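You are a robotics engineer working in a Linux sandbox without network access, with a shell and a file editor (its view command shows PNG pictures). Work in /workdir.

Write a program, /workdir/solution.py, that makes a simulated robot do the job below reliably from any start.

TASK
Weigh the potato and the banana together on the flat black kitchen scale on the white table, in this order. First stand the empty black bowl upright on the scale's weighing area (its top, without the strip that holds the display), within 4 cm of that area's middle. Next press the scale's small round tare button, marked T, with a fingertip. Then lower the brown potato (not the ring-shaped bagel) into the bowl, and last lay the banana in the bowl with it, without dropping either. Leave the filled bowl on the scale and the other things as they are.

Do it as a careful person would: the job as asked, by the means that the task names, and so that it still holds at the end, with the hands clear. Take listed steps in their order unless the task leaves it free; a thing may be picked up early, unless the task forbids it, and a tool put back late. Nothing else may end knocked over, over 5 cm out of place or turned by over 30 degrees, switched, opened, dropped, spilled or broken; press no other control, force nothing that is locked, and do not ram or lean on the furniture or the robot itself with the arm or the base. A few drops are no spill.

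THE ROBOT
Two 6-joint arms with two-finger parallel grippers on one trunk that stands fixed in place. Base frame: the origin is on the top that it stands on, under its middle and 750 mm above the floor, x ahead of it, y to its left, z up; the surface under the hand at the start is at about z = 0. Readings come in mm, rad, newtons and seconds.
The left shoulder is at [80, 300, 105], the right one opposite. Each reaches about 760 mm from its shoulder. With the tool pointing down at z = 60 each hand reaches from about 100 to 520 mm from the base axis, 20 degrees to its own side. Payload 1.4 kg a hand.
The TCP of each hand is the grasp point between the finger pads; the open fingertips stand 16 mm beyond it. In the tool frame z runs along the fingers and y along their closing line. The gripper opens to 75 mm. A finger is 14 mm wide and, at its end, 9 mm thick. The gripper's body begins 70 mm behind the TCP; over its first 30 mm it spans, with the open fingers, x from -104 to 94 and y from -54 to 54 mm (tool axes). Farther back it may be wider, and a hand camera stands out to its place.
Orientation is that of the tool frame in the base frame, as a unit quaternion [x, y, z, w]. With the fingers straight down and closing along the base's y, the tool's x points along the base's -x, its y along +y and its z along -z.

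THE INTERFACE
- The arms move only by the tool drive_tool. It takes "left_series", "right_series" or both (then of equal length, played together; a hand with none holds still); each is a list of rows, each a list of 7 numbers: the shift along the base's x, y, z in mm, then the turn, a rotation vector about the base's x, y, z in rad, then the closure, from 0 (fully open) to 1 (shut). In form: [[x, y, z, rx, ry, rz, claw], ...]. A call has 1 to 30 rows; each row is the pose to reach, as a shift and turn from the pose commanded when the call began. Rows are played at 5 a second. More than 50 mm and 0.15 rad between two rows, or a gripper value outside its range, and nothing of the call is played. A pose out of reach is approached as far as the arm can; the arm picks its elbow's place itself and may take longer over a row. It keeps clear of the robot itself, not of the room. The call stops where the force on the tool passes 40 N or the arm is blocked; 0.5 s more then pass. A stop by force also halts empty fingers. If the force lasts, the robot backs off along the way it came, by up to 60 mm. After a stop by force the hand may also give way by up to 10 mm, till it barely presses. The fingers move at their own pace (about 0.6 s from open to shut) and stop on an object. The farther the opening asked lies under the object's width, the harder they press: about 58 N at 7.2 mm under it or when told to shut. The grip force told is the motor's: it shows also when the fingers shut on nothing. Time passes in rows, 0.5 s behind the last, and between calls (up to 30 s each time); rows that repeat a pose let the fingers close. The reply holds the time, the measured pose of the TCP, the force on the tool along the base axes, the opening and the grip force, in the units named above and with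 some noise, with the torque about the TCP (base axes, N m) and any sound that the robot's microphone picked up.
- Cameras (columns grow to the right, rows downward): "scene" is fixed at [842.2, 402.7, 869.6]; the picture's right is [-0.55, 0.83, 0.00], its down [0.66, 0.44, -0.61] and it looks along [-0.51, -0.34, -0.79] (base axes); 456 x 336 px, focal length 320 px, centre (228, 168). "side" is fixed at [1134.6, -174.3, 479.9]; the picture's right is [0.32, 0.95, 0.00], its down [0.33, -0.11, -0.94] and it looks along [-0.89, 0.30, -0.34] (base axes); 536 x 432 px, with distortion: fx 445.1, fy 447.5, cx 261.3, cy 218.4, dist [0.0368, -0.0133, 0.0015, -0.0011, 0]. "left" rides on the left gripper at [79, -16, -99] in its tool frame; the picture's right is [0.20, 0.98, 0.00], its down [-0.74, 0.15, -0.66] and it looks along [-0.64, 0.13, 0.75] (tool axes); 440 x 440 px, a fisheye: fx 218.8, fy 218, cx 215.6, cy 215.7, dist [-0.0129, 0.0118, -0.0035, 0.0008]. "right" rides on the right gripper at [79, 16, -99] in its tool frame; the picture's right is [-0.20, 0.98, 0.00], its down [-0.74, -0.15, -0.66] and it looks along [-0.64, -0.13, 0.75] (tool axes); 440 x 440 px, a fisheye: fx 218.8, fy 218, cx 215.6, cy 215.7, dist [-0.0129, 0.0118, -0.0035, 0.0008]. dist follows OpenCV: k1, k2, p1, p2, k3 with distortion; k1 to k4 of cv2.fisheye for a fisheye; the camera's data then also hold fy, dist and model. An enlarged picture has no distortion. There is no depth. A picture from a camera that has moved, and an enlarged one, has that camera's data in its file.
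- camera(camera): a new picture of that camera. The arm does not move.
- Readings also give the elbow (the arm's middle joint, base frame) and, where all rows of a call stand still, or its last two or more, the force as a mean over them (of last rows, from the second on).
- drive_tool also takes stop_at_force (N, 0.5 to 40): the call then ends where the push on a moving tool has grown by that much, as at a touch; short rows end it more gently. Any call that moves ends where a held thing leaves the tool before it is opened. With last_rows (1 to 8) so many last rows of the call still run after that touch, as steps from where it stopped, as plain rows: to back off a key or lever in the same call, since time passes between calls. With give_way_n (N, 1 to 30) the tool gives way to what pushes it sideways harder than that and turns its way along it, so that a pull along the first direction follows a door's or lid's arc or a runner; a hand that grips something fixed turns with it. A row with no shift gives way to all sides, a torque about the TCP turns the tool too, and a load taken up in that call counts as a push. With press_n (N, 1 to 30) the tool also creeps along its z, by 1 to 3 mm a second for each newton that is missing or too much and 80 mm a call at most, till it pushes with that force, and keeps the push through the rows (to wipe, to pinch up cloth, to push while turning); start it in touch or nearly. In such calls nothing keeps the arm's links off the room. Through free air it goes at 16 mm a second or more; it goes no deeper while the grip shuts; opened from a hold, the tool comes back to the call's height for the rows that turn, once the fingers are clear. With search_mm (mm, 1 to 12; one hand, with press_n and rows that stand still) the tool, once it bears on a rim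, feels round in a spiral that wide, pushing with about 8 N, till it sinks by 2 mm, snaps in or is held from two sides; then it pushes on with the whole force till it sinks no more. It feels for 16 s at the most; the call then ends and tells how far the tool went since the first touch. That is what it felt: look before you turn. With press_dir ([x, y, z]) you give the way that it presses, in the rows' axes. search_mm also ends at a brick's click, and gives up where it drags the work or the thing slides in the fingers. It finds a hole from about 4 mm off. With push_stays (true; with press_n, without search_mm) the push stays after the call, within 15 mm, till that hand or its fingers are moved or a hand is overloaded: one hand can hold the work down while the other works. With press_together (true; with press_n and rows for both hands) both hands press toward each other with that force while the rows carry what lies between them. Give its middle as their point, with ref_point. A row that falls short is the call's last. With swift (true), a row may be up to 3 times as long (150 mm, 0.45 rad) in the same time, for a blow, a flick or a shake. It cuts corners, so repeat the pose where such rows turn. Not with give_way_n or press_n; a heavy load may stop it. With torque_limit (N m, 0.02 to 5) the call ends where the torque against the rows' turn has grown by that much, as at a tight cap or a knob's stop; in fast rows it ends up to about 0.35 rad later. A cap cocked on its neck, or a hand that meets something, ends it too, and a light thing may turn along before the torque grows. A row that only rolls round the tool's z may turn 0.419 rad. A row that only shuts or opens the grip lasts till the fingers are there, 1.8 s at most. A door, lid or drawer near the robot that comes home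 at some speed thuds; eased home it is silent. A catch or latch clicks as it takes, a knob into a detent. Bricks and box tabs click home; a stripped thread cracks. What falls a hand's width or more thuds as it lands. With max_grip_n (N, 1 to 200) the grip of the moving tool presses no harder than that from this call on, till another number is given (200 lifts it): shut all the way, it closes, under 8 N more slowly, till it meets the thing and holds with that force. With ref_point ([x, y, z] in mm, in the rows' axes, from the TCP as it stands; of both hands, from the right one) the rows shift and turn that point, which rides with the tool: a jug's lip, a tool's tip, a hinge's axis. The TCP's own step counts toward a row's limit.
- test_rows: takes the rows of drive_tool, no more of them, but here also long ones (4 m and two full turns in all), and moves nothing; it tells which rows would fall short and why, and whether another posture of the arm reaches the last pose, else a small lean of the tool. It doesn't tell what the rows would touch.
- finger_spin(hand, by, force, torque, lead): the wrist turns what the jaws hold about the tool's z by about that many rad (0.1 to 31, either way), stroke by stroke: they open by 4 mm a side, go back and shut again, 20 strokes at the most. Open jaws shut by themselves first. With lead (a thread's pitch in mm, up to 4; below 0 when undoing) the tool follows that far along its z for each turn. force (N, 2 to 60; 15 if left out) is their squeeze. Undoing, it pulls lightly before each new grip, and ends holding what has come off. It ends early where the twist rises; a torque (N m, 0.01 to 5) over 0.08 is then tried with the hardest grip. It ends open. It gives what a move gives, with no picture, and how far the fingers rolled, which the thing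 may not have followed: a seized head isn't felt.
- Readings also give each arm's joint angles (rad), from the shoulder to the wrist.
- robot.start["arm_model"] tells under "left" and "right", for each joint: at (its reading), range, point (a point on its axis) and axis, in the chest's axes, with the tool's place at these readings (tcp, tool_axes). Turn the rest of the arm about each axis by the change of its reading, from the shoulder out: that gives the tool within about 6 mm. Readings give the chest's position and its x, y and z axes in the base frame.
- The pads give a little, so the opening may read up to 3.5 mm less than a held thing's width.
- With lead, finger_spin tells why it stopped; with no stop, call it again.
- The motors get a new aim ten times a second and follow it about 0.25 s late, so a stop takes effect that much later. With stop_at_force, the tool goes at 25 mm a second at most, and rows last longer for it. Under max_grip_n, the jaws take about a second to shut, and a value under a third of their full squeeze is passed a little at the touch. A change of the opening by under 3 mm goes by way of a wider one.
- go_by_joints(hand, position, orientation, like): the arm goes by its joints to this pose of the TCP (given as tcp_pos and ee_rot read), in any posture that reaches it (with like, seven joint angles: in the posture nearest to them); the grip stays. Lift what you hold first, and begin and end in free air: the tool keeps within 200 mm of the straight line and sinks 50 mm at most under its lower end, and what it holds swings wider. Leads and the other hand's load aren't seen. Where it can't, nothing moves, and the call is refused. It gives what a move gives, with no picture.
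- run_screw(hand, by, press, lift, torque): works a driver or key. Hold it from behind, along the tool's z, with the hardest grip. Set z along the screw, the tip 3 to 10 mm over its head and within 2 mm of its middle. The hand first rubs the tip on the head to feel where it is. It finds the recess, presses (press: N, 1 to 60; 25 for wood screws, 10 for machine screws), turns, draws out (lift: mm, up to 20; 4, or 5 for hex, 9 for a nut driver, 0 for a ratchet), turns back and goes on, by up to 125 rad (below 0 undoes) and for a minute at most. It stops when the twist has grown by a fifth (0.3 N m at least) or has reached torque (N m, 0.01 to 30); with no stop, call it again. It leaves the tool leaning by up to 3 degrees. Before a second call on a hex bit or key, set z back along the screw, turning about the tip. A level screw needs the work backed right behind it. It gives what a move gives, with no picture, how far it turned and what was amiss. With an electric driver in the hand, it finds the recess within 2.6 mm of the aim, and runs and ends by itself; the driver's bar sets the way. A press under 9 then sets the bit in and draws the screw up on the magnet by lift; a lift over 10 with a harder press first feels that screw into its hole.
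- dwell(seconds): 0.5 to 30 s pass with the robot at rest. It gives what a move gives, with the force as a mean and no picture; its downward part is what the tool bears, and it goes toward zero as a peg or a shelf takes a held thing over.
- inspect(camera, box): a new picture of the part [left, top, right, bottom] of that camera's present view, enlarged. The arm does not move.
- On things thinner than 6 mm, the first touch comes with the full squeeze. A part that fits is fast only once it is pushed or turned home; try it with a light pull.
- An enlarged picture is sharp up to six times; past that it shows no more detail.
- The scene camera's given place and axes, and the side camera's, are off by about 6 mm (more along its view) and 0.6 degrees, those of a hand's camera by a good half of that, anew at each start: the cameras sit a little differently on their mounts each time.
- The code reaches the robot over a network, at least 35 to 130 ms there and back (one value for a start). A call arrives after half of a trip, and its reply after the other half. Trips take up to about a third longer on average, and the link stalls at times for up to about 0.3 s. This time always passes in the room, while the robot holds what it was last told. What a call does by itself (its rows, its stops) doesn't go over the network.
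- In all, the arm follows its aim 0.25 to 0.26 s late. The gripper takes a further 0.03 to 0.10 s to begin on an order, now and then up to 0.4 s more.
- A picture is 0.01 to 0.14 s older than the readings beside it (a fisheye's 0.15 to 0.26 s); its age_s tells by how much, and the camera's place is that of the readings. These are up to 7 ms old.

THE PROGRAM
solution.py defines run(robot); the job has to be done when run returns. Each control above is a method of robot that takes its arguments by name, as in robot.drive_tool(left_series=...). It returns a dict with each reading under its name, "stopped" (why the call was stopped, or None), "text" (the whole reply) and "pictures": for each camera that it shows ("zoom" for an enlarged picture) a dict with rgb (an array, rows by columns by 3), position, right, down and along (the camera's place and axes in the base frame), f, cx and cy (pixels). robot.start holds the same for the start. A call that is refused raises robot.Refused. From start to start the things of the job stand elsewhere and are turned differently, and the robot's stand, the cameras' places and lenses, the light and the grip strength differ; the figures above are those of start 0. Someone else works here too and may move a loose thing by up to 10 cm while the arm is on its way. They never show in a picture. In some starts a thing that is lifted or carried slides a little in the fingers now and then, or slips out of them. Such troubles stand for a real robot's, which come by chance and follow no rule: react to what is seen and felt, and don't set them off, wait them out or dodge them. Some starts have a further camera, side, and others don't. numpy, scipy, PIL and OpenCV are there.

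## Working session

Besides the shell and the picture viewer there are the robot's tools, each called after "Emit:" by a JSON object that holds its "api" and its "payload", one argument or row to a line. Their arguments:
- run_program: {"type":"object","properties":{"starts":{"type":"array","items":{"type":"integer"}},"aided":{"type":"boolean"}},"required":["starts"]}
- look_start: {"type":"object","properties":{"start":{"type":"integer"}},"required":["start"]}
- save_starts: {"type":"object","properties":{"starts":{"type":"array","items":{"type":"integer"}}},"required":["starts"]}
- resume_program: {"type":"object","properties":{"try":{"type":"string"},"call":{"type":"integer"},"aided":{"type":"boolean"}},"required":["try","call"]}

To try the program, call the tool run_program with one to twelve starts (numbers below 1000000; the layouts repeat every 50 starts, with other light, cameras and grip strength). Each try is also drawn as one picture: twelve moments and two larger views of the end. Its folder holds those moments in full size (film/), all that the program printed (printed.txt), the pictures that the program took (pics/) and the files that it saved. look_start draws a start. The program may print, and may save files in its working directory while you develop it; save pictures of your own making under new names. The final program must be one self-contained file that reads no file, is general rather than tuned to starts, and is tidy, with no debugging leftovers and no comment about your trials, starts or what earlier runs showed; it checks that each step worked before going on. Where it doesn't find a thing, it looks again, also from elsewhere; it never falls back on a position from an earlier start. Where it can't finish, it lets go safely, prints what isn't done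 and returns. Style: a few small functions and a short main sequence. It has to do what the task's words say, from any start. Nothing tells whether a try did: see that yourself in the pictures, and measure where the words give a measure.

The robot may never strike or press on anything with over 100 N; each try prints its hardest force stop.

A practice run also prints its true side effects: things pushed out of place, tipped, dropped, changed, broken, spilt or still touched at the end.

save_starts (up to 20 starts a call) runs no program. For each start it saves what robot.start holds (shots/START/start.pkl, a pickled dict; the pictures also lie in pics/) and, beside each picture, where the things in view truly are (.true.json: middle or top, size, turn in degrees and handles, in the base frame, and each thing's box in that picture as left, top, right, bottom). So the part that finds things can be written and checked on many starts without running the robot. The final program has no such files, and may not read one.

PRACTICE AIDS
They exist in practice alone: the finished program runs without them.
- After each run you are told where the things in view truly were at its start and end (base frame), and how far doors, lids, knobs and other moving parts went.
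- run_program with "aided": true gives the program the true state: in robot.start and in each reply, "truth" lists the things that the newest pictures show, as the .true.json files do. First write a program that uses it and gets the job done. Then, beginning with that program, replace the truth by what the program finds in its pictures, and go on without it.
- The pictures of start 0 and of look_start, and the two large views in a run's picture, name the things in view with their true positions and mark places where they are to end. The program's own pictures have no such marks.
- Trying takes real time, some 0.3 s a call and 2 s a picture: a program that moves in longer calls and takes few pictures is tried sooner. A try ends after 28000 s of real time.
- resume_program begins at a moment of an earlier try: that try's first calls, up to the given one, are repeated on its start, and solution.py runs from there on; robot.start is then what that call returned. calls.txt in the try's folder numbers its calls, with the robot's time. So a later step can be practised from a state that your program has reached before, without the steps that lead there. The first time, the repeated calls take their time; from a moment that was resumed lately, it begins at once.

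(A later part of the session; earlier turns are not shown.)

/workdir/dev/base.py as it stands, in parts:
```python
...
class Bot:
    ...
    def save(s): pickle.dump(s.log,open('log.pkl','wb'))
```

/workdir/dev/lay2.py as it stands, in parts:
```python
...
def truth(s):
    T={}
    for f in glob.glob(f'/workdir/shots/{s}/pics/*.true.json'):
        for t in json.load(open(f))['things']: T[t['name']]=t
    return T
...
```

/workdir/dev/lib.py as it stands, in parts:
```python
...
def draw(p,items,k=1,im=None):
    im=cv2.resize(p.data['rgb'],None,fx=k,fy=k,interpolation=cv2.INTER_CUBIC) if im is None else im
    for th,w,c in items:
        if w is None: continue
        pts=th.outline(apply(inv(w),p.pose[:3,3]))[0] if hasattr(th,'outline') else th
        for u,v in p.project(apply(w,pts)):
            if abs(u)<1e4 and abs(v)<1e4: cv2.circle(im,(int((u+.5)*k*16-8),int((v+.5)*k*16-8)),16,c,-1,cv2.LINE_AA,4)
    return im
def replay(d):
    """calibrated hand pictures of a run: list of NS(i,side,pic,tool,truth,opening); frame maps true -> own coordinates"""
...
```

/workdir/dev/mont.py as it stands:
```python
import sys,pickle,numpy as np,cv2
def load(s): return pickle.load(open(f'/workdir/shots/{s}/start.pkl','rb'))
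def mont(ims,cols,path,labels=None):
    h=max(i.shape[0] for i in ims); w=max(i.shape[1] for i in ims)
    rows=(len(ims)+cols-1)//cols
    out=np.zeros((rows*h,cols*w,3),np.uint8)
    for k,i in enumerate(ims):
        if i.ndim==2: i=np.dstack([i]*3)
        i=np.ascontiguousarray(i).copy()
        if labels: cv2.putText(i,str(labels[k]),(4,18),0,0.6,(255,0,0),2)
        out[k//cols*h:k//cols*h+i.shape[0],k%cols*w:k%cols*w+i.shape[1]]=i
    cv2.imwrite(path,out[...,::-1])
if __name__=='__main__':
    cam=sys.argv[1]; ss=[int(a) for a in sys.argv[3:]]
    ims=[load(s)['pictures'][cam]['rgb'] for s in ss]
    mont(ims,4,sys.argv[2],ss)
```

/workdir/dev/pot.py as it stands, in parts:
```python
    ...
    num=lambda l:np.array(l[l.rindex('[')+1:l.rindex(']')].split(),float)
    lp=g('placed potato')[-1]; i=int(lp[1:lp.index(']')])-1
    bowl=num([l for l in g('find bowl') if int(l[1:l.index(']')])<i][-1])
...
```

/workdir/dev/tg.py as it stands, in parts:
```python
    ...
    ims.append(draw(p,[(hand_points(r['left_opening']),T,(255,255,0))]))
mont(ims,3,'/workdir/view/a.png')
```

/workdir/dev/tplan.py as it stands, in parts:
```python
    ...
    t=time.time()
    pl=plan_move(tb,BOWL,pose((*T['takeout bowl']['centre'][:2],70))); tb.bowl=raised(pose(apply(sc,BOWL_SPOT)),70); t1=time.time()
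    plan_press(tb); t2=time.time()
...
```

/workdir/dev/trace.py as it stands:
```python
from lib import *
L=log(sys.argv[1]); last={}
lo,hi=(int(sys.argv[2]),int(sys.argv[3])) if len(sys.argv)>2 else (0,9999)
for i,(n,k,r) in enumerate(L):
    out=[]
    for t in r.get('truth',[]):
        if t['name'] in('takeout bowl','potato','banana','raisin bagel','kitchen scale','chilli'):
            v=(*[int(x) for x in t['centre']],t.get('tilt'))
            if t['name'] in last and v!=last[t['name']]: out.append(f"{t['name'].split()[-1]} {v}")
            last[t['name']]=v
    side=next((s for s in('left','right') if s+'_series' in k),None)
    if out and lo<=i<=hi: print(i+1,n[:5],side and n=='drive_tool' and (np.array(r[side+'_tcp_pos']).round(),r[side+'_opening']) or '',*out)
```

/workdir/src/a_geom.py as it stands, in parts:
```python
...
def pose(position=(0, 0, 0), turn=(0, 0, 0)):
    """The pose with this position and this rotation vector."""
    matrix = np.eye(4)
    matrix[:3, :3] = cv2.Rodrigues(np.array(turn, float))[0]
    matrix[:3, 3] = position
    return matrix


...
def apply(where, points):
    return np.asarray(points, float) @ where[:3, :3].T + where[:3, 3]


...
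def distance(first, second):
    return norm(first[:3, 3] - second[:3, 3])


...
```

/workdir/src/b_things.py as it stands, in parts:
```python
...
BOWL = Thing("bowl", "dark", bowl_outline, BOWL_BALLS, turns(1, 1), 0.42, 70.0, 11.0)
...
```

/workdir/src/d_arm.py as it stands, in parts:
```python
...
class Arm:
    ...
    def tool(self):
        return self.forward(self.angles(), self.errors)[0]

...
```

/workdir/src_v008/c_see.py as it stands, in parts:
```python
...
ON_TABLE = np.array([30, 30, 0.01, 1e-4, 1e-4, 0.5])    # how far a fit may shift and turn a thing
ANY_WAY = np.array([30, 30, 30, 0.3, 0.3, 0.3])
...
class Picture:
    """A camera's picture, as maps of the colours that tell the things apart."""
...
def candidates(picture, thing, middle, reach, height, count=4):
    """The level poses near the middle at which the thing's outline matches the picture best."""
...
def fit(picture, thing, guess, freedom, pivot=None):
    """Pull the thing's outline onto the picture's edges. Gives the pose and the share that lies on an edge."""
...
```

```bash
cd /workdir/dev; for s in 1 2 3 9 10 14; do echo == $s; python3 trace.py 009_start$s; done | cut -c1-150
```

```text
== 1
113 drive (array([220., 368.,  60.]), 11.1) bowl (241, 310, 35, 1)
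114 drive (array([222., 370.,  88.]), 11.1) bowl (242, 311, 63, 0)
116 drive (array([221., 370., 116.]), 11.1) bowl (242, 312, 91, 4)
117 drive (array([382.,  95., 106.]), 11.1) bowl (404, 25, 90, 1)
119 drive (array([386.,  97.,  98.]), 11.1) bowl (407, 25, 84, 3)
120 drive (array([385.,  95.,  85.]), 11.1) bowl (406, 25, 70, 3)
121 drive (array([387.,  90.,  66.]), 11.1) bowl (407, 17, 57, 5)
122 drive (array([387.,  90.,  65.]), 11.1) bowl (407, 17, 57, 6)
123 drive (array([383.,  97.,  59.]), 41.1) bowl (408, 18, 53, 1)
124 drive (array([377., 115.,  79.]), 41.1) bowl (407, 23, 53, 0)
160 drive (array([ 363., -153.,   26.]), 59.1) potato (360, -155, 24, 0)
161 drive (array([ 362., -154.,   54.]), 59.1) potato (358, -156, 51, 1)
163 drive (array([ 362., -154.,  131.]), 59.1) potato (358, -155, 128, 1)
164 drive (array([400.,  -1., 138.]), 59.1) potato (407, -7, 133, 3)
165 drive (array([400.,  28., 132.]), 59.1) potato (408, 21, 126, 1)
167 drive (array([400.,  27., 131.]), 59.1) potato (407, 21, 125, 2)
168 drive (array([403.,  27., 136.]), 59.1) potato (410, 21, 130, 1)
169 drive (array([400.,  25., 130.]), 59.1) potato (408, 19, 124, 1)
170 drive (array([402.,  25.,  74.]), 59.1) potato (409, 19, 68, 1)
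171 drive (array([402.,  26.,  52.]), 59.1) potato (409, 19, 46, 0)
172 drive (array([402.,  27.,  51.]), 66.1) bowl (409, 20, 53, 0) potato (410, 21, 46, 10)
191 drive (array([232., 128.,  20.]), 28.8) banana (205, 108, 17, None)
192 drive (array([232., 127.,  50.]), 27.8) banana (206, 106, 44, None)
194 drive (array([233., 126., 129.]), 27.6) banana (206, 105, 123, None)
195 drive (array([461.,  32., 168.]), 27.6) banana (436, 36, 156, None)
196 drive (array([467.,  30., 165.]), 27.5) banana (443, 35, 153, None)
198 drive (array([470.,  25., 168.]), 27.5) banana (448, 33, 155, None)
199 drive (array([468.,  27., 120.]), 27.5) banana (446, 35, 107, None)
200 drive (array([471.,  26., 125.]), 27.5) banana (448, 33, 113, None)
201 drive (array([470.,  26., 125.]), 27.5) banana (448, 34, 112, None)
202 drive (array([468.,  26.,  98.]), 27.5) banana (446, 34, 86, None)
203 drive (array([470.,  26., 100.]), 34.8) bowl (413, 20, 53, 0) potato (409, 11, 46, 0) banana (444, 39, 65, None)
204 drive (array([458.,  30., 124.]), 34.8) potato (407, 8, 46, 0) banana (442, 40, 62, None)
205 drive (array([457.,  30., 142.]), 34.8) banana (441, 40, 61, None)
206 drive (array([456.,  30., 142.]), 75.2) banana (440, 41, 60, None)
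207 drive (array([420.,  39., 146.]), 75.2) banana (440, 40, 59, None)
== 2
38 drive (array([383., 269.,  55.]), 11.6) bowl (453, 266, 37, 2)
39 drive (array([381., 269.,  83.]), 11.6) bowl (451, 266, 63, 2)
41 drive (array([381., 270., 107.]), 11.6) bowl (451, 266, 88, 2)
42 drive (array([281.,  28., 103.]), 11.6) bowl (357, 23, 86, 1)
44 drive (array([280.,  31.,  89.]), 11.6) bowl (357, 28, 73, 1)
45 drive (array([280.,  30.,  88.]), 11.6) bowl (357, 27, 72, 1)
46 drive (array([282.,  28.,  68.]), 11.6) bowl (358, 24, 53, 0)
47 drive (array([283.,  28.,  67.]), 11.5) bowl (360, 24, 54, 1)
48 drive (array([281.,  28.,  65.]), 41.6) bowl (360, 24, 53, 0)
87 drive (array([ 381., -122.,   51.]), 59.1) potato (384, -125, 51, 0)
89 drive (array([ 382., -122.,  126.]), 59.1) potato (385, -125, 126, 0)
90 drive (array([357.,  17., 127.]), 59.1) potato (361, 17, 127, 0)
92 drive (array([360.,  18.,  66.]), 59.1) potato (363, 19, 65, 1)
93 drive (array([360.,  19.,  46.]), 59.1) potato (363, 20, 46, 0)
95 drive (array([360.,  19.,  47.]), 66.4) bowl (364, 20, 53, 0) potato (366, 18, 47, 6)
96 drive (array([354.,  19.,  67.]), 66.4) potato (366, 17, 46, 4)
97 drive (array([353.,  19., 121.]), 66.4) potato (366, 15, 46, 0)
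112 drive (array([170., 114.,  22.]), 28.8) banana (155, 108, 17, None)
113 drive (array([170., 115.,  51.]), 28.1) banana (156, 108, 44, None)
115 drive (array([170., 114., 130.]), 28.0) banana (155, 107, 122, None)
116 drive (array([407.,  26., 168.]), 27.2) banana (389, 36, 154, None)
118 drive (array([416.,  19., 166.]), 27.3) banana (401, 35, 151, None)
119 drive (array([416.,  18., 117.]), 27.3) banana (402, 34, 102, None)
120 drive (array([418.,  16.,  95.]), 27.3) bowl (365, 19, 55, 3) potato (368, 15, 48, 3) banana (403, 32, 79, None)
121 drive (array([416.,  16.,  96.]), 27.3) bowl (364, 19, 54, 1) potato (367, 15, 47, 1) banana (402, 33, 81, None)
122 drive (array([418.,  17.,  94.]), 27.3) bowl (365, 19, 55, 3) potato (368, 14, 48, 3) banana (403, 33, 79, None)
123 drive (array([416.,  19.,  92.]), 34.3) bowl (370, 20, 53, 0) potato (370, 13, 46, 0) banana (404, 36, 67, None)
124 drive (array([401.,  22., 116.]), 34.2) bowl (370, 21, 53, 0) potato (368, 12, 46, 0) banana (402, 38, 65, None)
125 drive (array([401.,  22., 124.]), 34.2) potato (367, 12, 46, 1) banana (400, 40, 64, None)
126 drive (array([400.,  23., 143.]), 34.2) potato (366, 11, 46, 0) banana (399, 41, 63, None)
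127 drive (array([400.,  23., 144.]), 74.7) potato (366, 10, 46, 0) banana (398, 42, 62, None)
128 drive (array([362.,  26., 154.]), 74.7) potato (365, 9, 46, 0) banana (398, 42, 61, None)
130 drive (array([276., 448., 148.]), 74.7) banana (398, 41, 61, None)
== 3
32 drive (array([345., 269., 110.]), 75.0) bowl (449, 217, 35, 0)
44 drive (array([388., 236.,  55.]), 10.9) bowl (454, 213, 36, 2)
45 drive (array([388., 236.,  84.]), 10.9) bowl (454, 212, 65, 2)
47 drive (array([387., 236., 107.]), 10.9) bowl (453, 213, 87, 2)
48 drive (array([288.,  -4., 106.]), 10.9) bowl (354, -29, 83, 2)
50 drive (array([289.,  -2.,  95.]), 10.9) bowl (354, -26, 72, 1)
51 drive (array([291.,  -3.,  74.]), 10.9) bowl (358, -27, 53, 0)
52 drive (array([292.,  -3.,  73.]), 10.9) bowl (359, -27, 53, 1)
53 drive (array([292.,  -3.,  73.]), 41.0) bowl (360, -27, 53, 0)
88 drive (array([ 286., -181.,   23.]), 74.9) bowl (365, -22, 64, 14)
89 drive (array([ 284., -181.,   21.]), 74.9) bowl (365, -22, 65, 16)
90 drive (array([ 284., -180.,   21.]), 59.1) bowl (366, -18, 53, 0) potato (288, -175, 24, 1)
91 drive (array([ 284., -180.,   48.]), 59.1) potato (288, -175, 50, 1)
93 drive (array([ 284., -180.,  127.]), 59.1) potato (288, -175, 130, 1)
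94 drive (array([358., -41., 129.]), 59.1) potato (360, -31, 132, 1)
96 drive (array([366., -36., 122.]), 59.1) potato (368, -25, 125, 0)
97 drive (array([363., -37.,  65.]), 59.1) potato (366, -27, 67, 1)
98 drive (array([366., -36.,  64.]), 59.1) potato (368, -25, 67, 1)
99 drive (array([366., -35.,  43.]), 59.1) bowl (368, -19, 53, 0) potato (368, -25, 46, 1)
100 drive (array([366., -35.,  42.]), 59.1) potato (368, -24, 46, 1)
101 drive (array([366., -36.,  42.]), 66.0) bowl (372, -23, 53, 0) potato (371, -27, 46, 4)
102 drive (array([358., -36.,  68.]), 66.0) potato (371, -26, 46, 1)
103 drive (array([360., -36., 116.]), 66.0) potato (371, -26, 46, 0)
118 drive (array([177.,  69.,  20.]), 28.9) banana (155, 58, 17, None)
119 drive (array([178.,  68.,  49.]), 28.1) banana (156, 57, 43, None)
121 drive (array([179.,  69., 130.]), 28.0) banana (156, 57, 124, None)
122 drive (array([420., -22., 170.]), 27.0) banana (401, -10, 153, None)
124 drive (array([429., -23., 175.]), 26.9) banana (411, -9, 157, None)
125 drive (array([428., -22., 117.]), 26.9) banana (410, -8, 99, None)
126 drive (array([428., -24., 121.]), 26.9) banana (411, -9, 103, None)
127 drive (array([430., -25.,  99.]), 26.9) bowl (373, -23, 54, 2) potato (372, -26, 47, 2) banana (412, -11, 81, None)
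128 drive (array([430., -25.,  98.]), 26.9) bowl (374, -24, 53, 1) potato (373, -27, 47, 1) banana (412, -10, 81, None)
129 drive (array([429., -24.,  97.]), 33.7) bowl (378, -23, 53, 0) potato (375, -31, 46, 10) banana (412, -7, 67, None)
130 drive (array([416., -21., 120.]), 33.7) potato (375, -32, 46, 10) banana (410, -6, 66, None)
131 drive (array([415., -21., 148.]), 33.7) potato (374, -32, 46, 10) banana (409, -5, 65, None)
132 drive (array([416., -21., 149.]), 75.0) potato (373, -33, 46, 10) banana (408, -3, 63, None)
133 drive (array([362., -21., 152.]), 75.0) potato (372, -33, 46, 10) banana (406, -2, 62, None)
== 9
32 drive (array([ 291., -192.,  111.]), 75.0) bowl (350, -194, 35, 0)
44 drive (array([ 280., -213.,   58.]), 10.7) bowl (347, -189, 36, 1)
45 drive (array([ 279., -214.,   86.]), 10.6) bowl (344, -190, 63, 2)
47 drive (array([ 278., -214.,  115.]), 10.6) bowl (344, -190, 91, 2)
48 drive (array([180., 100., 112.]), 10.6) bowl (243, 128, 84, 1)
50 drive (array([187.,  99., 109.]), 10.6) bowl (250, 127, 81, 0)
51 drive (array([190., 101.,  99.]), 10.6) bowl (253, 128, 72, 0)
52 drive (array([190., 101.,  99.]), 10.6) bowl (253, 129, 71, 0)
53 drive (array([193., 103.,  78.]), 10.6) bowl (258, 131, 54, 1)
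54 drive (array([192., 103.,  77.]), 10.6) bowl (257, 131, 54, 2)
55 drive (array([192., 103.,  77.]), 10.6) bowl (258, 131, 54, 2)
56 drive (array([184., 102.,  68.]), 40.6) bowl (258, 131, 53, 0)
57 drive (array([168.,  94.,  89.]), 40.6) bowl (254, 129, 53, 0)
95 drive (array([232., 368.,  33.]), 59.4) potato (232, 370, 24, 0)
96 drive (array([236., 367.,  60.]), 59.4) potato (235, 371, 51, 1)
98 drive (array([234., 365., 138.]), 59.4) potato (234, 369, 130, 12)
99 drive (array([253., 141., 143.]), 59.4) potato (253, 140, 134, 23)
100 drive (array([253., 137., 139.]), 59.4) potato (253, 136, 130, 23)
102 drive (array([255., 138., 140.]), 59.4) potato (256, 137, 131, 24)
103 drive (array([254., 141.,  82.]), 59.4) potato (255, 140, 74, 24)
104 drive (array([256., 142.,  80.]), 59.4) potato (256, 140, 72, 23)
105 drive (array([254., 142.,  65.]), 59.4) bowl (250, 124, 59, 10) potato (255, 141, 56, 23)
106 drive (array([254., 143.,  64.]), 59.4) bowl (249, 124, 59, 10) potato (255, 141, 56, 22)
107 drive (array([254., 143.,  64.]), 66.4) bowl (260, 125, 61, 11) potato (266, 147, 50, 11)
108 drive (array([255., 142.,  93.]), 66.4) bowl (261, 124, 53, 0) potato (268, 149, 46, 0)
124 drive (array([421.,  34.,  20.]), 30.3) banana (446, 40, 17, None)
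125 drive (array([421.,  34.,  47.]), 29.7) banana (446, 40, 43, None)
127 drive (array([421.,  33., 123.]), 29.2) banana (446, 40, 120, None)
128 drive (array([228., 101., 167.]), 29.1) banana (249, 94, 148, None)
130 drive (array([223., 101., 165.]), 28.7) banana (246, 96, 149, None)
131 drive (array([225., 102., 117.]), 28.7) banana (247, 99, 96, None)
132 drive (array([225., 101.,  94.]), 28.7) banana (248, 98, 74, None)
133 drive (array([224., 101.,  93.]), 39.9) bowl (258, 121, 53, 0) potato (265, 144, 46, 4) banana (242, 97, 60, None)
134 drive (array([234., 104., 123.]), 36.4) bowl (259, 121, 53, 0) potato (264, 144, 46, 6) banana (242, 97, 59, None)
135 drive (array([235., 104., 144.]), 36.4) potato (264, 144, 46, 7)
== 10
37 drive (array([320., 192.,  49.]), 11.0) bowl (383, 159, 36, 1)
38 drive (array([318., 194.,  77.]), 11.0) bowl (380, 160, 62, 1)
40 drive (array([319., 194., 100.]), 11.0) bowl (380, 159, 85, 1)
41 drive (array([316.,   9., 100.]), 11.0) bowl (372, -32, 79, 2)
43 drive (array([313.,  13.,  87.]), 11.0) bowl (371, -27, 66, 2)
44 drive (array([314.,  11.,  88.]), 11.0) bowl (371, -29, 67, 2)
45 drive (array([319.,  10.,  70.]), 11.0) bowl (377, -29, 54, 2)
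46 drive (array([318.,  11.,  69.]), 11.0) bowl (378, -30, 55, 2)
47 drive (array([311.,  11.,  60.]), 40.9) bowl (377, -30, 53, 0)
48 drive (array([295.,  18.,  82.]), 40.9) bowl (374, -28, 53, 0)
84 drive (array([ 431., -217.,   50.]), 59.3) potato (430, -217, 49, 0)
86 drive (array([ 430., -217.,  130.]), 59.3) potato (430, -217, 129, 0)
87 drive (array([377., -38., 130.]), 59.3) potato (376, -34, 129, 1)
89 drive (array([378., -38.,  70.]), 59.3) potato (377, -36, 68, 1)
90 drive (array([380., -37.,  48.]), 59.3) bowl (377, -30, 53, 0) potato (379, -35, 46, 1)
92 drive (array([380., -38.,  45.]), 66.3) bowl (382, -34, 53, 0) potato (383, -38, 46, 0)
108 drive (array([186.,  83.,  23.]), 28.7) banana (155, 58, 17, None)
109 drive (array([186.,  83.,  51.]), 27.7) banana (156, 58, 44, None)
111 drive (array([186.,  83., 131.]), 27.6) banana (155, 57, 123, None)
112 drive (array([438., -29., 173.]), 27.0) banana (415, -25, 156, None)
114 drive (array([446., -24., 176.]), 26.7) banana (423, -20, 159, None)
115 drive (array([444., -22., 114.]), 26.7) banana (420, -18, 96, None)
116 drive (array([444., -23., 114.]), 26.7) banana (420, -19, 97, None)
117 drive (array([447., -24.,  92.]), 26.7) bowl (385, -36, 56, 4) potato (386, -42, 50, 8) banana (423, -21, 77, None)
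118 drive (array([446., -23.,  92.]), 26.7) bowl (384, -36, 56, 4) potato (385, -44, 49, 12) banana (422, -20, 77, None)
119 drive (array([445., -23.,  91.]), 34.1) bowl (389, -34, 53, 0) potato (386, -43, 46, 10) banana (420, -16, 65, None)
120 drive (array([429., -20., 112.]), 34.1) potato (385, -44, 46, 10) banana (419, -14, 64, None)
121 drive (array([428., -19., 124.]), 34.1) potato (383, -45, 46, 10) banana (418, -13, 63, None)
122 drive (array([429., -20., 145.]), 34.1) potato (383, -46, 46, 10) banana (417, -12, 62, None)
123 drive (array([429., -21., 145.]), 75.3) potato (382, -46, 46, 10) banana (416, -11, 61, None)
124 drive (array([371.,  -8., 152.]), 75.3) potato (382, -47, 46, 10)
== 14
39 drive (array([287., 396.,  63.]), 10.7) bowl (349, 424, 37, 3)
40 drive (array([284., 395.,  90.]), 10.7) bowl (345, 423, 64, 3)
42 drive (array([284., 396., 111.]), 10.7) bowl (345, 423, 85, 3)
43 drive (array([335.,  35., 101.]), 10.6) bowl (409, 73, 84, 2)
45 drive (array([336.,  38.,  90.]), 10.7) bowl (410, 77, 75, 1)
46 drive (array([336.,  37.,  89.]), 10.6) bowl (410, 77, 74, 1)
47 drive (array([338.,  37.,  68.]), 10.6) bowl (413, 76, 53, 1)
48 drive (array([339.,  38.,  67.]), 10.6) bowl (413, 77, 54, 1)
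49 drive (array([336.,  38.,  64.]), 40.8) bowl (413, 77, 53, 0)
86 drive (array([ 411., -190.,   31.]), 57.9) potato (412, -191, 24, 1)
87 drive (array([ 411., -190.,   58.]), 57.9) potato (412, -191, 51, 1)
89 drive (array([ 410., -189.,  138.]), 57.9) potato (411, -190, 131, 1)
90 drive (array([411.,  70., 144.]), 57.9) potato (413, 70, 134, 19)
92 drive (array([414.,  70.,  87.]), 57.9) potato (415, 70, 77, 16)
93 drive (array([413.,  73.,  84.]), 57.9) potato (416, 71, 74, 16)
94 drive (array([413.,  72.,  59.]), 57.9) potato (415, 70, 48, 15)
95 drive (array([413.,  72.,  59.]), 57.9) potato (415, 71, 48, 15)
96 drive (array([413.,  73.,  59.]), 65.1) potato (417, 74, 46, 3)
97 drive (array([402.,  70.,  87.]), 65.1) potato (417, 76, 46, 0)
113 drive (array([223., 159.,  22.]), 29.0) banana (205, 158, 17, None)
114 drive (array([223., 159.,  51.]), 28.9) banana (206, 157, 43, None)
116 drive (array([222., 160., 132.]), 27.9) banana (205, 158, 124, None)
117 drive (array([467.,  61., 178.]), 27.6) banana (454, 87, 156, None)
119 drive (array([464.,  57., 174.]), 27.6) banana (452, 83, 151, None)
120 drive (array([464.,  56., 128.]), 27.6) banana (452, 83, 106, None)
121 drive (array([466.,  57., 128.]), 27.6) banana (453, 82, 105, None)
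122 drive (array([466.,  55., 130.]), 27.6) banana (454, 81, 107, None)
123 drive (array([467.,  55., 106.]), 27.6) bowl (414, 77, 54, 1) potato (417, 75, 47, 1) banana (455, 82, 85, None)
124 drive (array([468.,  56., 104.]), 27.5) bowl (414, 74, 55, 3) potato (418, 70, 49, 7) banana (456, 82, 82, None)
125 drive (array([466.,  55., 103.]), 27.7) bowl (414, 74, 55, 2) potato (418, 69, 47, 11) banana (455, 83, 81, None)
126 drive (array([465.,  56., 103.]), 34.6) bowl (419, 75, 53, 0) potato (420, 67, 46, 10) banana (455, 87, 70, None)
127 drive (array([452.,  62., 127.]), 34.6) potato (419, 66, 46, 10) banana (454, 89, 69, None)
128 drive (array([453.,  62., 155.]), 34.6) banana (453, 91, 68, None)
129 drive (array([452.,  62., 153.]), 74.5) potato (418, 65, 46, 10) banana (450, 94, 66, None)
130 drive (array([412.,  71., 157.]), 74.5) potato (417, 65, 46, 10) banana (447, 97, 64, None)
132 drive (array([275., 439., 148.]), 74.5) bowl (426, 79, 53, 0) potato (422, 67, 46, 10) banana (454, 99, 62, None)
```

```bash
cd /workdir/dev; cat > hull.py <<'E'
from lib import *
def T(r): return {t['name']:t for t in r.get('truth',[])}
for d in sys.argv[1:]:
    R=replay(d); L=R.log
    lp=[l for l in R.notes if 'placed potato' in l][-1]; i=int(lp[1:lp.index(']')])-1
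    side=[s for s in('left','right') if s+'_series' in L[i][1]][0]; A=R.arms[side]
    S={}; states=[]
    for j,(n,k,r) in enumerate(L[:i+2]):
        S.update(T(r))
        if j>=i-4: states.append((j,dict(S),r))
    j0,S0,r0=states[0]; A.reply=r0; rel=apply(inv(A.tool()),apply(R.frame,S0['potato']['centre']))
    print(d,side,'potato in tool',rel)
    prev=None
    for j,S,r in states:
        A.reply=r; t=A.tool(); b=apply(R.frame,S['takeout bowl']['centre'])
        if prev is not None and norm(b-prev)>1.5:
            u=(b-prev)[:2]; u/=norm(u)
            pts=np.array([(b[0]+u[0]*rr,b[1]+u[1]*rr,b[2]+35+zz) for rr,zz in ((75,0),(69,-10),(64,-30))])
            print('  call',j+1,'moved',b-prev,'tilt',S['takeout bowl']['tilt'],'open',r[side+'_opening'],'wall in tool',*(apply(inv(t),pts)-rel*[1,1,0]),'tool z',t[:3,2]*57)
        prev=b
E
python3 hull.py 009_start2 009_start3 009_start9 009_start10 009_start14 008_start4 008_start6 008_start8 007_start0; cat ../runs/009_start9/calls.txt | sed -n 100,108p | cut -c1-120; ls ../runs/009_start9/film
```

```text
009_start2 right potato in tool [-5.3 -1.1  1.9]
100 178.7 s camera
101 181.7 s drive_tool
102 183.5 s drive_tool
103 184.6 s drive_tool
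104 186.4 s drive_tool
105 187.7 s drive_tool
106 189.9 s drive_tool
107 191.6 s drive_tool
108 192.7 s drive_tool
00_0s.png
01_15s.png
02_35s.png
03_61s.png
04_82s.png
05_102s.png
06_125s.png
07_148s.png
08_162s.png
09_203s.png
10_227s.png
11_255s.pngTraceback (most recent call last):
  File "/workdir/dev/hull.py", line 15, in <module>
    A.reply=r; t=A.tool(); b=apply(R.frame,S['takeout bowl']['centre'])
                 ~~~~~~^^
  File "/workdir/src/d_arm.py", line 63, in tool
    return self.forward(self.angles(), self.errors)[0]
                        ~~~~~~~~~~~^^
  File "/workdir/src/d_arm.py", line 48, in angles
    return self.read("joint angles")[JOINTS]
           ~~~~~~~~~^^^^^^^^^^^^^^^^
  File "/workdir/src/d_arm.py", line 42, in read
    return np.array(self.reply[f"{self.side}_{name}"])
                    ~~~~~~~~~~^^^^^^^^^^^^^^^^^^^^^^^
KeyError: 'right_joint angles'
```

```bash
cd /workdir/dev; sed -i "s/        if j>=i-4: states/        if j>=i-4 and n=='drive_tool': states/" hull.py; python3 hull.py 009_start2 009_start3 009_start9 009_start10 009_start14 008_start4 008_start6 008_start8 007_start0
```

```text
009_start2 right potato in tool [-5.3 -1.1  1.9]
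  call 95 moved [ 4.1 -3.9  0. ] tilt 0 open 66.4 wall in tool [-54.5 -59.  -25.7] [-48.3 -54.2 -17. ] [-40.1 -50.3   1.5] tool z [ 15.1   2.8 -54.9]
009_start3 right potato in tool [-2.9  0.6  2.2]
  call 99 moved [ 2. -1.  0.] tilt 0 open 59.1 wall in tool [-70.8 -38.5 -23.1] [-63.4 -35.2 -14.7] [-54.3 -32.5   3.5] tool z [ 14.6   2.9 -55. ]
  call 101 moved [ 4.1 -3.9  0. ] tilt 0 open 66.0 wall in tool [-57.7 -59.5 -27.8] [-51.7 -54.7 -19. ] [-43.6 -50.9  -0.4] tool z [ 14.5   2.9 -55. ]
009_start9 left potato in tool [-0.1  0.3  8.4]
  call 105 moved [-4.1 -4.9  6. ] tilt 10 open 59.4 wall in tool [ 62.4 -66.1 -31.4] [ 58.2 -62.2 -21.3] [ 54.7 -59.3  -1.1] tool z [  0.5   1.5 -57. ]
  call 107 moved [11.   0.8  2. ] tilt 11 open 66.4 wall in tool [-76.5 -19.2 -31.7] [-70.4 -19.3 -21.8] [-65.1 -19.7  -1.8] tool z [  0.4   2.  -57. ]
009_start10 right potato in tool [-1.1  1.9  1.9]
  call 90 moved [ 3. -2. -0.] tilt 0 open 59.3 wall in tool [-62.9 -47.4 -23.4] [-56.1 -43.3 -14.9] [-47.3 -39.9   3.4] tool z [ 14.9   2.4 -55. ]
  call 92 moved [ 5. -4. -0.] tilt 0 open 66.3 wall in tool [-63.6 -55.9 -26.7] [-57.1 -51.4 -18.1] [-48.6 -47.7   0.3] tool z [ 14.9   2.5 -55. ]
009_start14 right potato in tool [-0.2  3.2  8.3]
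008_start4 right potato in tool [-2.9 -0.3  1. ]
  call 91 moved [ 6.  2. -0.] tilt 0 open 59.0 wall in tool [-60.1 -47.1 -23.7] [-54.3 -41.8 -15. ] [-47.4 -36.4   3.6] tool z [  9.1   6.9 -55.8]
  call 93 moved [ 8.  6. -0.] tilt 0 open 67.7 wall in tool [-80.7 -33.3 -19.9] [-73.7 -29.5 -11.3] [-65.7 -25.3   7.2] tool z [  9.5   7.3 -55.7]
008_start6 left potato in tool [-2.4  0.5  1.2]
  call 96 moved [ 1. -6.  0.] tilt 0 open 59.3 wall in tool [-54.4 -51.3 -21.7] [-49.2 -45.4 -13.1] [-42.9 -39.2   5.5] tool z [  6.6 -10.  -55.7]
  call 98 moved [ 2. -7.  0.] tilt 0 open 68.6 wall in tool [-66.5 -50.9 -20.8] [-60.8 -45.4 -12.2] [-53.9 -39.5   6.3] tool z [  6.7 -10.2 -55.7]
008_start8 left potato in tool [ 1.6 -0.4 -0.6]
  call 134 moved [-5. -4.  9.] tilt 11 open 59.2 wall in tool [ -1.9 -56.9 -37.6] [ -0.8 -50.8 -27.8] [  1.9 -45.5  -8. ] tool z [  5.7  -7.2 -56.2]
  call 135 moved [ 1. -1. -1.] tilt 11 open 59.2 wall in tool [-83.9  19.  -24.4] [-76.3  19.1 -15.6] [-68.1  19.3   3.3] tool z [  5.9  -7.5 -56.2]
  call 136 moved [  3.9 -16.   -8. ] tilt 0 open 68.2 wall in tool [-87.  -27.2 -16. ] [-80.2 -24.1  -7.1] [-72.7 -21.3  11.9] tool z [  5.7  -7.4 -56.2]
007_start0 right potato in tool [-2.7 -2.4  2.3]
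  call 110 moved [ 3.  2. -0.] tilt 0 open 59.5 wall in tool [-60.7 -38.3 -12.2] [-53.1 -33.4  -4.9] [-42.7 -28.   12.1] tool z [ 10.7  17.8 -53.1]
```

```bash
cd /workdir/dev; cat > x2.py <<'E'
from lib import *
ims=[]
for d,idx in (('009_start1',(34,41,53,107)),('009_start14',(34,)),('009_start9',(62,))):
    R=replay(d)
    for lk in R.looks:
        if lk.i in idx:
            b=apply(R.frame,lk.truth['takeout bowl']['centre']); w=pose(b+(0,0,35))
            f,s=fit(lk.pic,BOWL,w,ON_TABLE); print(d,lk.i,s,f[:3,3]-w[:3,3],'ANY',fit(lk.pic,BOWL,w,ANY_WAY)[1],fit(lk.pic,BOWL,w,ANY_WAY)[0][:3,3]-w[:3,3])
            ims.append(draw(lk.pic,[(BOWL,w,(0,255,0)),(BOWL,f,(255,0,0))]))
from PIL import Image
Image.fromarray(np.vstack([np.hstack(ims[:3]),np.hstack(ims[3:6])])).save('/workdir/view/a.png')
E
python3 x2.py
```

```text
009_start1 34 0.5689655172413793 [-6.9  1.9 -0. ] ANY 0.8947368421052632 [-2.5  0.6 -2.2]
009_start1 41 0.3392857142857143 [-3.3  0.6 -0. ] ANY 0.8928571428571429 [-3.   0.1 -2.1]
009_start1 53 0.32075471698113206 [-2.9  1.  -0. ] ANY 0.8113207547169812 [-2.6  0.5 -2.1]
009_start1 107 0.30357142857142855 [-3.2  0.9 -0. ] ANY 0.9107142857142857 [-2.8  0.4 -2.3]
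009_start14 34 0.5961538461538461 [ 5.5 10.1  0. ] ANY 0.9433962264150944 [-6.9  3.8  5.1]
009_start9 62 0.3611111111111111 [ 2.3  3.7 -0. ] ANY 0.75 [ 2.2  3.6 -0.3]
```

View /workdir/view/a.png

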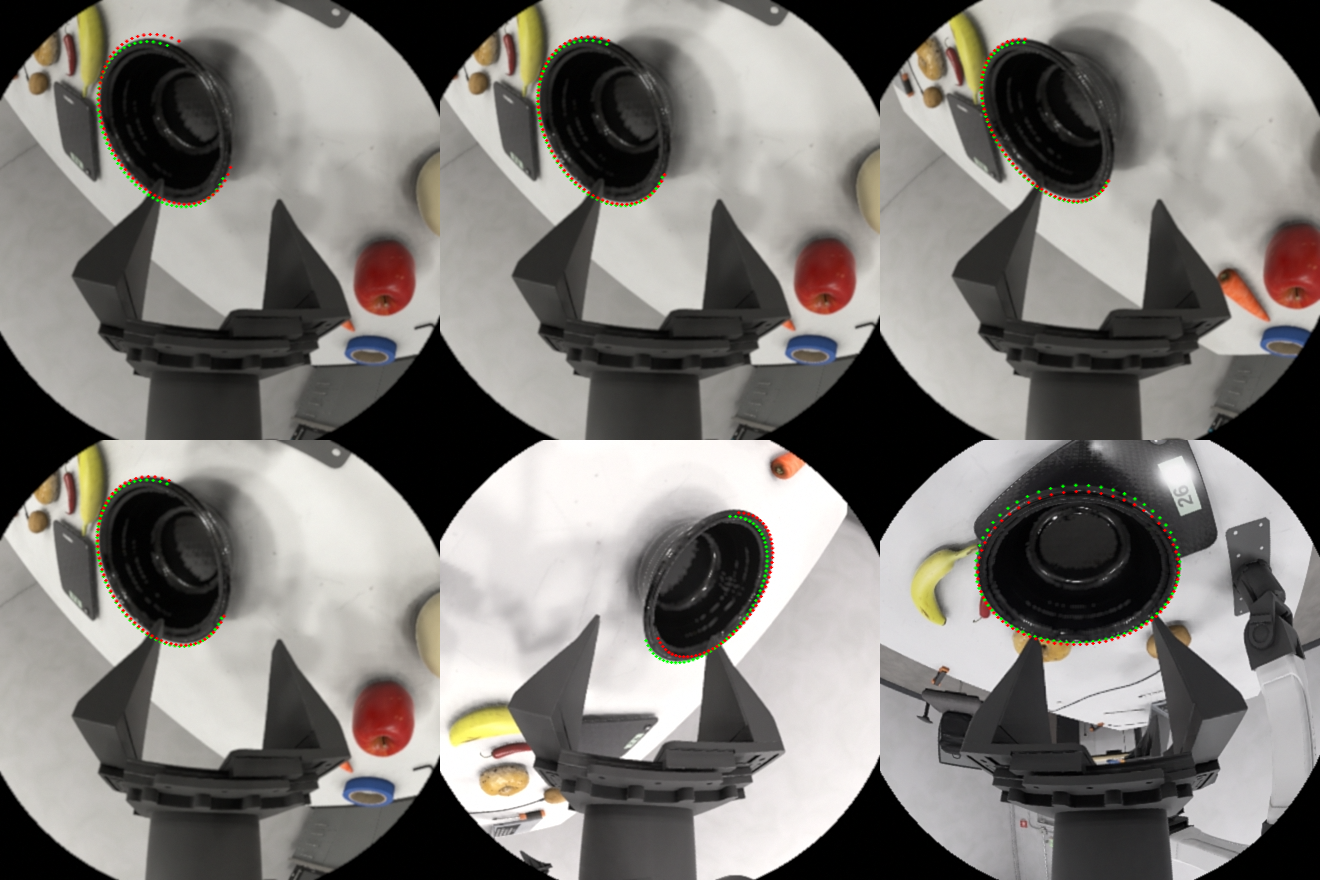

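```bash
cd /workdir/dev; cat > x2.py <<'E'
from lib import *
import lib
D=['009_start1','009_start2','009_start3','009_start9','009_start10','009_start14','008_start4','008_start6','008_start8','007_start0']
out=[]
for d in D:
    R=replay(d)
    for lk in R.looks: lk.pic.data={k:v for k,v in lk.pic.data.items()}; out.append((d,lk.i,lk.side,lk.pic.data,lk.pic.pose,lk.tool,lk.truth,lk.opening,R.frame))
pickle.dump(out,open('/workdir/dev/looks.pkl','wb'))
E
python3 x2.py; cat > x4.py <<'E'
from lib import *
F={'tab':ON_TABLE,'mid':np.array([30,30,3,.015,.015,.5]),'loose':np.array([30,30,6,.04,.04,.5]),'any':ANY_WAY}
for d,i,side,data,P,tool,truth,op,frame in pickle.load(open('/workdir/dev/looks.pkl','rb')):
    t=truth['takeout bowl']; w=pose(apply(frame,t['centre'])+(0,0,35))
    if distance(w,tool)>150 or 5<op<15: continue
    p=Picture(data); p.pose=P; s=''
    for k,f in F.items():
        h=88 if t['centre'][2]>45 else 70
        fits=[fit(p,BOWL,g,f) for g in candidates(p,BOWL,w[:3,3],60,h)]
        fits.sort(key=lambda x:-x[1])
        if fits: 
            wrong=max([x[1] for x in fits if distance(x[0],w)>15],default=0)
            s+=' | %2.0f %s w%2.0f'%(fits[0][1]*100,' '.join('%3.0f'%v for v in fits[0][0][:3,3]-w[:3,3]),wrong*100)
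    print(d[2:],'%3d'%i,'op%2.0f'%op,h,s)
E
python3 x4.py
```

```text
9_start1  34 op75 70  | 57  -7   2  -0 w 0 | 88  -3   1  -2 w 0 | 89  -3   1  -2 w69 | 89  -3   1  -2 w69
9_start1  41 op75 70  | 34  -3   1  -0 w16 | 89  -3   0  -2 w67 | 89  -3   0  -2 w66 | 91  -2  -0  -2 w35
9_start1  48 op75 70  | 48  -3   1  -0 w 0 | 95  -3   0  -2 w 0 | 95  -3   0  -2 w 0 | 95  -3   0  -2 w 0
9_start1  53 op75 70  | 51  -8   3  -0 w 0 | 81  -3   0  -2 w57 | 81  -3   0  -2 w34 | 81  -3   0  -2 w38
9_start1  68 op75 70  | 57  -4   2  -0 w 0 | 82  -3   3  -3 w 0 | 82  -3   3  -2 w 0 | 82  -3   3  -2 w 0
9_start1  72 op75 70  | 49  -8   3  -0 w16 | 79  -2   0  -2 w40 | 79  -2   0  -2 w40 | 79  -2   0  -2 w47
9_start1  87 op75 70  | 30  -3   2  -0 w 0 | 88  -3   1  -2 w 0 | 88  -3   1  -2 w 0 | 88  -3   1  -2 w50
9_start1 107 op75 70  | 57  -8   2  -0 w 0 | 91  -3   0  -2 w 0 | 91  -3   0  -2 w 0 | 91  -3   0  -2 w 0
9_start1 129 op75 88  | 69  -2  -0   0 w 0 | 69  -3   0  -0 w 0 | 62  -6  -0  -1 w 0 | 64  -6   0  -1 w36
9_start1 166 op59 88  | 56  -2  -0   0 w 0 | 56  -2  -0   1 w 0 | 56  -2  -0   1 w 0 | 56  -2  -0   1 w 0
9_start1 178 op75 88  | 64  -3   0  -0 w 0 | 85  -2  -0  -2 w 0 | 85  -2  -0  -2 w 0 | 85  -2  -0  -2 w 0
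9_start1 197 op28 88  | 43   0  -1   0 w17 | 47  -0   6   2 w36 | 44   1   6   3 w38 | 43   3   7   6 w36
9_start1 208 op75 88  | 49  -0  -1   0 w 7 | 62  -2   1   1 w12 | 62  -2   1   1 w33 | 62  -2   1   1 w19
9_start2  34 op75 70  | 54   6   3   0 w 0 | 87  -1   4   2 w68 | 89  -1   4   2 w67 | 89  -1   4   2 w69
9_start2  54 op75 88  | 69  -3  -1   0 w10 | 68  -5  -0  -1 w53 | 68  -5  -0  -1 w53 | 69  -5  -0  -1 w53
9_start2  82 op75 88  | 35  -5   2  -0 w 0 | 35  -5   1  -0 w 0 | 35  -5   2  -0 w 0 | 36  -5   4   3 w 0
9_start2  91 op59 88  | 58  -3   1   0 w 0 | 60  -3   1   1 w 0 | 60  -3   1   1 w 0 | 60  -3   1   1 w 0
9_start2 101 op75 88  | 76  -2   0   0 w 0 | 67  -8   1   2 w47 | 67  -8  -0   1 w47 | 67  -8   1   2 w61
9_start2 117 op27 88  | 43  -0  -0   0 w 0 | 51  -0   1   1 w41 | 51  -0   2   1 w41 | 50  -1   1   1 w41
9_start2 129 op75 88  | 47  -0  -2   0 w17 | 47 -13  -1   4 w40 | 47 -13  -1   5 w39 | 47 -13  -1   5 w39
9_start3  33 op75 70  | 44   8   1   0 w24 | 66   3   3   2 w59 | 66   3   3   2 w57 | 66   3   3   2 w62
9_start3  38 op75 70  | 62   6   3   0 w 0 | 78   3   3   1 w52 | 78   3   3   1 w 0 | 78   3   3   1 w53
9_start3  59 op75 88  | 67  -1   0   0 w14 | 67  -2   1   0 w36 | 68  -2   1   0 w36 | 68  -2   1   0 w35
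9_start3  95 op59 88  | 60  -2   0   0 w14 | 60  -2   0  -0 w33 | 60  -2   0  -0 w33 | 60  -2   0  -0 w32
9_start3 107 op75 88  | 78  -1  -0   0 w 0 | 79  -1  -0   1 w58 | 79  -1  -0   0 w57 | 79  -1  -0   0 w56
9_start3 123 op27 88  | 46   2   1   0 w 0 | 47   2   1   1 w38 | 46   1   2   0 w38 | 46   1   2   0 w36
9_start3 134 op75 88  | 62  -1   2   0 w19 | 65  -2   2   0 w47 | 64  -2   2   0 w47 | 64  -2   2   0 w39
9_start9  33 op75 70  | 49   1  -5  -0 w22 | 98   3  -0  -3 w40 | 98   3  -0  -3 w70 | 98   3  -0  -3 w35
9_start9  39 op75 70  | 58  -4  -3  -0 w 0 | 92   3  -1  -4 w70 | 92   3  -1  -4 w66 | 92   3  -1  -4 w71
9_start9  62 op74 88  | 36   2   4  -0 w15 | 75   2   3  -0 w56 | 76   2   4  -0 w57 | 75   2   3  -0 w54
9_start9  64 op74 88  | 58   1   2   0 w25 | 67   0  -0   1 w56 | 68   4   6  -1 w57 | 65   4   6  -0 w54
9_start9 101 op59 88  | 47  -0  -1   0 w14 | 47   8   0   1 w21 | 49   8   1   1 w43 | 47 -23 -10 -10 w47
9_start9 113 op74 88  | 68  -1   0   0 w14 | 68  -1   1   0 w15 | 71  -1   1   0 w40 | 71  -0   1   0 w58
9_start9 129 op29 88  | 36  -1   0   0 w13 | 38   7   3   8 w31 | 38   7   3   8 w33 | 43  13   3  28 w43
9_start9 138 op75 88  | 65  -0   0   0 w14 | 65  -0   0   0 w15 | 67  -0   0   1 w35 | 65  -0   0   0 w38
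9_start10  32 op75 70  | 62  -1   3  -0 w22 | 68  -2   3  -1 w65 | 69  14  -0 -10 w69 | 66  -2   3  -1 w47
9_start10  53 op75 88  | 65  -2   1  -0 w 0 | 65  -2   1  -1 w50 | 65  -3   1  -1 w44 | 65  -3   1  -1 w46
9_start10  88 op59 88  | 57  -0  -2   0 w 0 | 60  -1  -2  -0 w25 | 60  -1  -2  -0 w29 | 60  -1  -2  -0 w29
9_start10  98 op75 88  | 69  -1  -1   0 w14 | 78   1  -1   0 w50 | 76   1  -1   0 w50 | 78   1  -1   0 w51
9_start10 113 op27 88  | 46   1  -1   0 w14 | 47   2  -7   2 w41 | 47   2  -8   2 w42 | 46   1  -8   1 w38
9_start10 125 op75 88  | 54  -2   3  -0 w16 | 50  -4   7   0 w42 | 50  -4   7   0 w44 | 49  -4   7   0 w44
9_start14  34 op75 70  | 60   6  10   0 w 0 | 94  -7   4   5 w 0 | 94  -7   4   5 w 0 | 94  -7   4   5 w 0
9_start14  55 op75 88  | 60  -1  -2   0 w 0 | 71  -3  -1   1 w38 | 71  -3  -1   1 w39 | 71  -3  -1   1 w36
9_start14  91 op58 88  | 38  -0  -2   0 w11 | 67  -0  -2   1 w25 | 65  -0  -2   1 w33 | 65  -0  -2   1 w25
9_start14 103 op75 88  | 58   4   1   0 w 0 | 81   3  -1   2 w 0 | 82   3  -1   2 w 0 | 82   3  -1   2 w32
9_start14 118 op28 88  | 44  -0  -2   0 w 0 | 43   3   4   4 w40 | 44   1   4   2 w41 | 46   2   4   3 w37
9_start14 131 op74 88  | 61  -3  -0   0 w15 | 68  -3   0   0 w43 | 68  -3   0   0 w50 | 68  -3   0   0 w46
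8_start4  33 op75 70  | 63  -6   2  -0 w 0 | 81  -5   2  -2 w40 | 80  -5   2  -2 w35 | 80  -5   2  -2 w42
8_start4  52 op75 88  | 54  -2   0   0 w15 | 74  -2   0   0 w36 | 75  -2   1   0 w35 | 75  -2   1   0 w38
8_start4  57 op 0 88  | 42  -5   2  -0 w 0 | 46  -8   9   0 w 0 | 44  -8  10   0 w 0 | 47 -10  15   1 w47
8_start4  86 op59 88  | 56  -0  -1   0 w 0 | 54  -0  -1   1 w 0 | 54  -0  -1   1 w25 | 54  -0  -1   1 w26
8_start4  99 op75 88  | 71   1  -3   0 w17 | 71   0  -3   0 w50 | 72   0  -3   0 w49 | 72   0  -3  -0 w50
8_start4 117 op27 88  | 46   2   3   0 w 0 | 49  -1   2   0 w 0 | 49  -1   2   0 w 0 | 49  -1   2   0 w41
8_start4 129 op75 88  | 50   2  -1   0 w12 | 65  -1   0   1 w46 | 64  -1   0   1 w46 | 64  -1   0   1 w47
8_start6  33 op75 70  | 65  -0  -3  -0 w 0 | 94   2  -3  -2 w63 | 94   2  -3  -2 w63 | 94   2  -3  -2 w74
8_start6  53 op75 88  | 58   0   1   0 w15 | 60  -7  -3   0 w43 | 57  -7  -3   0 w44 | 57  -7  -3   1 w46
8_start6  65 op 0 88  | 51   5  10   0 w 0 | 66  -9  -6   3 w52 | 66  -9  -6   3 w52 | 64  -9  -6   3 w50
8_start6  93 op59 88  | 50   1  -0  -0 w17 | 50   2  -0  -1 w26 | 50   2  -0  -1 w26 | 50   2   0  -1 w38
8_start6 104 op75 88  | 60  -1  -0   0 w14 | 60  -1  -0   0 w42 | 61  -0  -0  -0 w39 | 62   0  -0   0 w40
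8_start6 123 op28 88  | 43   2  -0   0 w18 | 43   2  -0   1 w26 | 43   2  -0   1 w 0 | 42   2  -0   1 w 0
8_start6 134 op75 88  | 64   2  -1  -0 w12 | 64   2  -1  -0 w43 | 64   2  -1  -1 w42 | 62   2  -1  -1 w40
8_start8  33 op75 70  | 62  -2  -2  -0 w 0 | 92   5   0  -3 w42 | 92   5   0  -4 w47 | 92   5   0  -4 w37
8_start8  52 op75 88  | 60   1  -1  -0 w19 | 67   4   3  -1 w44 | 67   4   3  -1 w50 | 67   4   3  -1 w38
8_start8 102 op 0 88  | 69   0  -3   0 w12 | 81  12  13  -2 w81 | 83  13  17  -3 w83 | 81  14  17  -3 w81
8_start8 131 op59 88  | 49   0  -1   0 w15 | 49   0  -1   0 w42 | 46   1  -0   0 w40 | 42   4   1   1 w41
8_start8 142 op75 88  | 62   0   2   0 w15 | 64   0   2   0 w36 | 64   0   2   0 w39 | 64   0   2   0 w39
8_start8 158 op29 88  | 43   0  -0   0 w14 | 38  -6   0  14 w38 | 39  -6   0  14 w39 | 40  -6   0  14 w40
8_start8 168 op75 88  | 60  -1   1   0 w10 | 61  -1   1   0 w12 | 61  -1   2   0 w11 | 61  -1   1   0 w32
7_start0  34 op75 70  | 71   5   6   0 w11 | 92   2   6   1 w63 | 92   2   6   1 w38 | 92   2   6   1 w67
7_start0  40 op75 70  | 85   3   5   0 w24 | 92   2   5   1 w75 | 92   2   5   1 w48 | 92   2   5   1 w41
7_start0  43 op75 70  | 85   3   4   0 w 0 | 93   2   4   1 w 0 | 93   2   4   1 w 0 | 93   2   4   1 w60
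7_start0  48 op75 70  | 86   3   5   0 w28 | 92   2   6   1 w73 | 92   2   6   1 w60 | 92   2   6   1 w62
7_start0  70 op75 88  | 71  -1   1  -0 w 0 | 76  -2   1  -1 w 0 | 76  -2   1  -1 w68 | 76  -2   1  -1 w64
7_start0  75 op 0 88  | 17   4  -2  -0 w 0 | 24   5  -9  -1 w 0 | 22   5  -9  -1 w 0 | 24   0  -7  -8 w 0
7_start0  82 op 0 88  | 14   5  -0  -0 w 0 | 24   5  -7  -2 w 0 | 22   6  -7  -1 w 0 | 21   3  -5  -9 w 0
7_start0 106 op60 88  | 49  -1  -1  -0 w22 | 50  -0  -4  -1 w33 | 50  -0  -4  -0 w40 | 50  -0  -4  -1 w38
7_start0 112 op60 88  | 44  -3  -2   0 w 0 | 57   3   4   1 w38 | 48   2 -10   1 w38 | 49   2 -10   1 w35
7_start0 119 op75 88  | 75  -1  -1   0 w 0 | 74   2   0   0 w54 | 74   2   0   0 w54 | 74   2   0   0 w53
7_start0 135 op30 88  | 53   1   1  -0 w 0 | 53   1   2  -0 w 0 | 53   1   2  -0 w 0 | 53   1   2  -0 w 0
7_start0 141 op30 88  | 30  17   8   0 w30 | 57   5   2   2 w45 | 57   6   3   2 w 0 | 58  -1  -2   3 w45
7_start0 147 op75 88  | 71   0   2  -0 w 7 | 72   0   2  -0 w44 | 72   0   2  -1 w42 | 71   0   2  -0 w33
```

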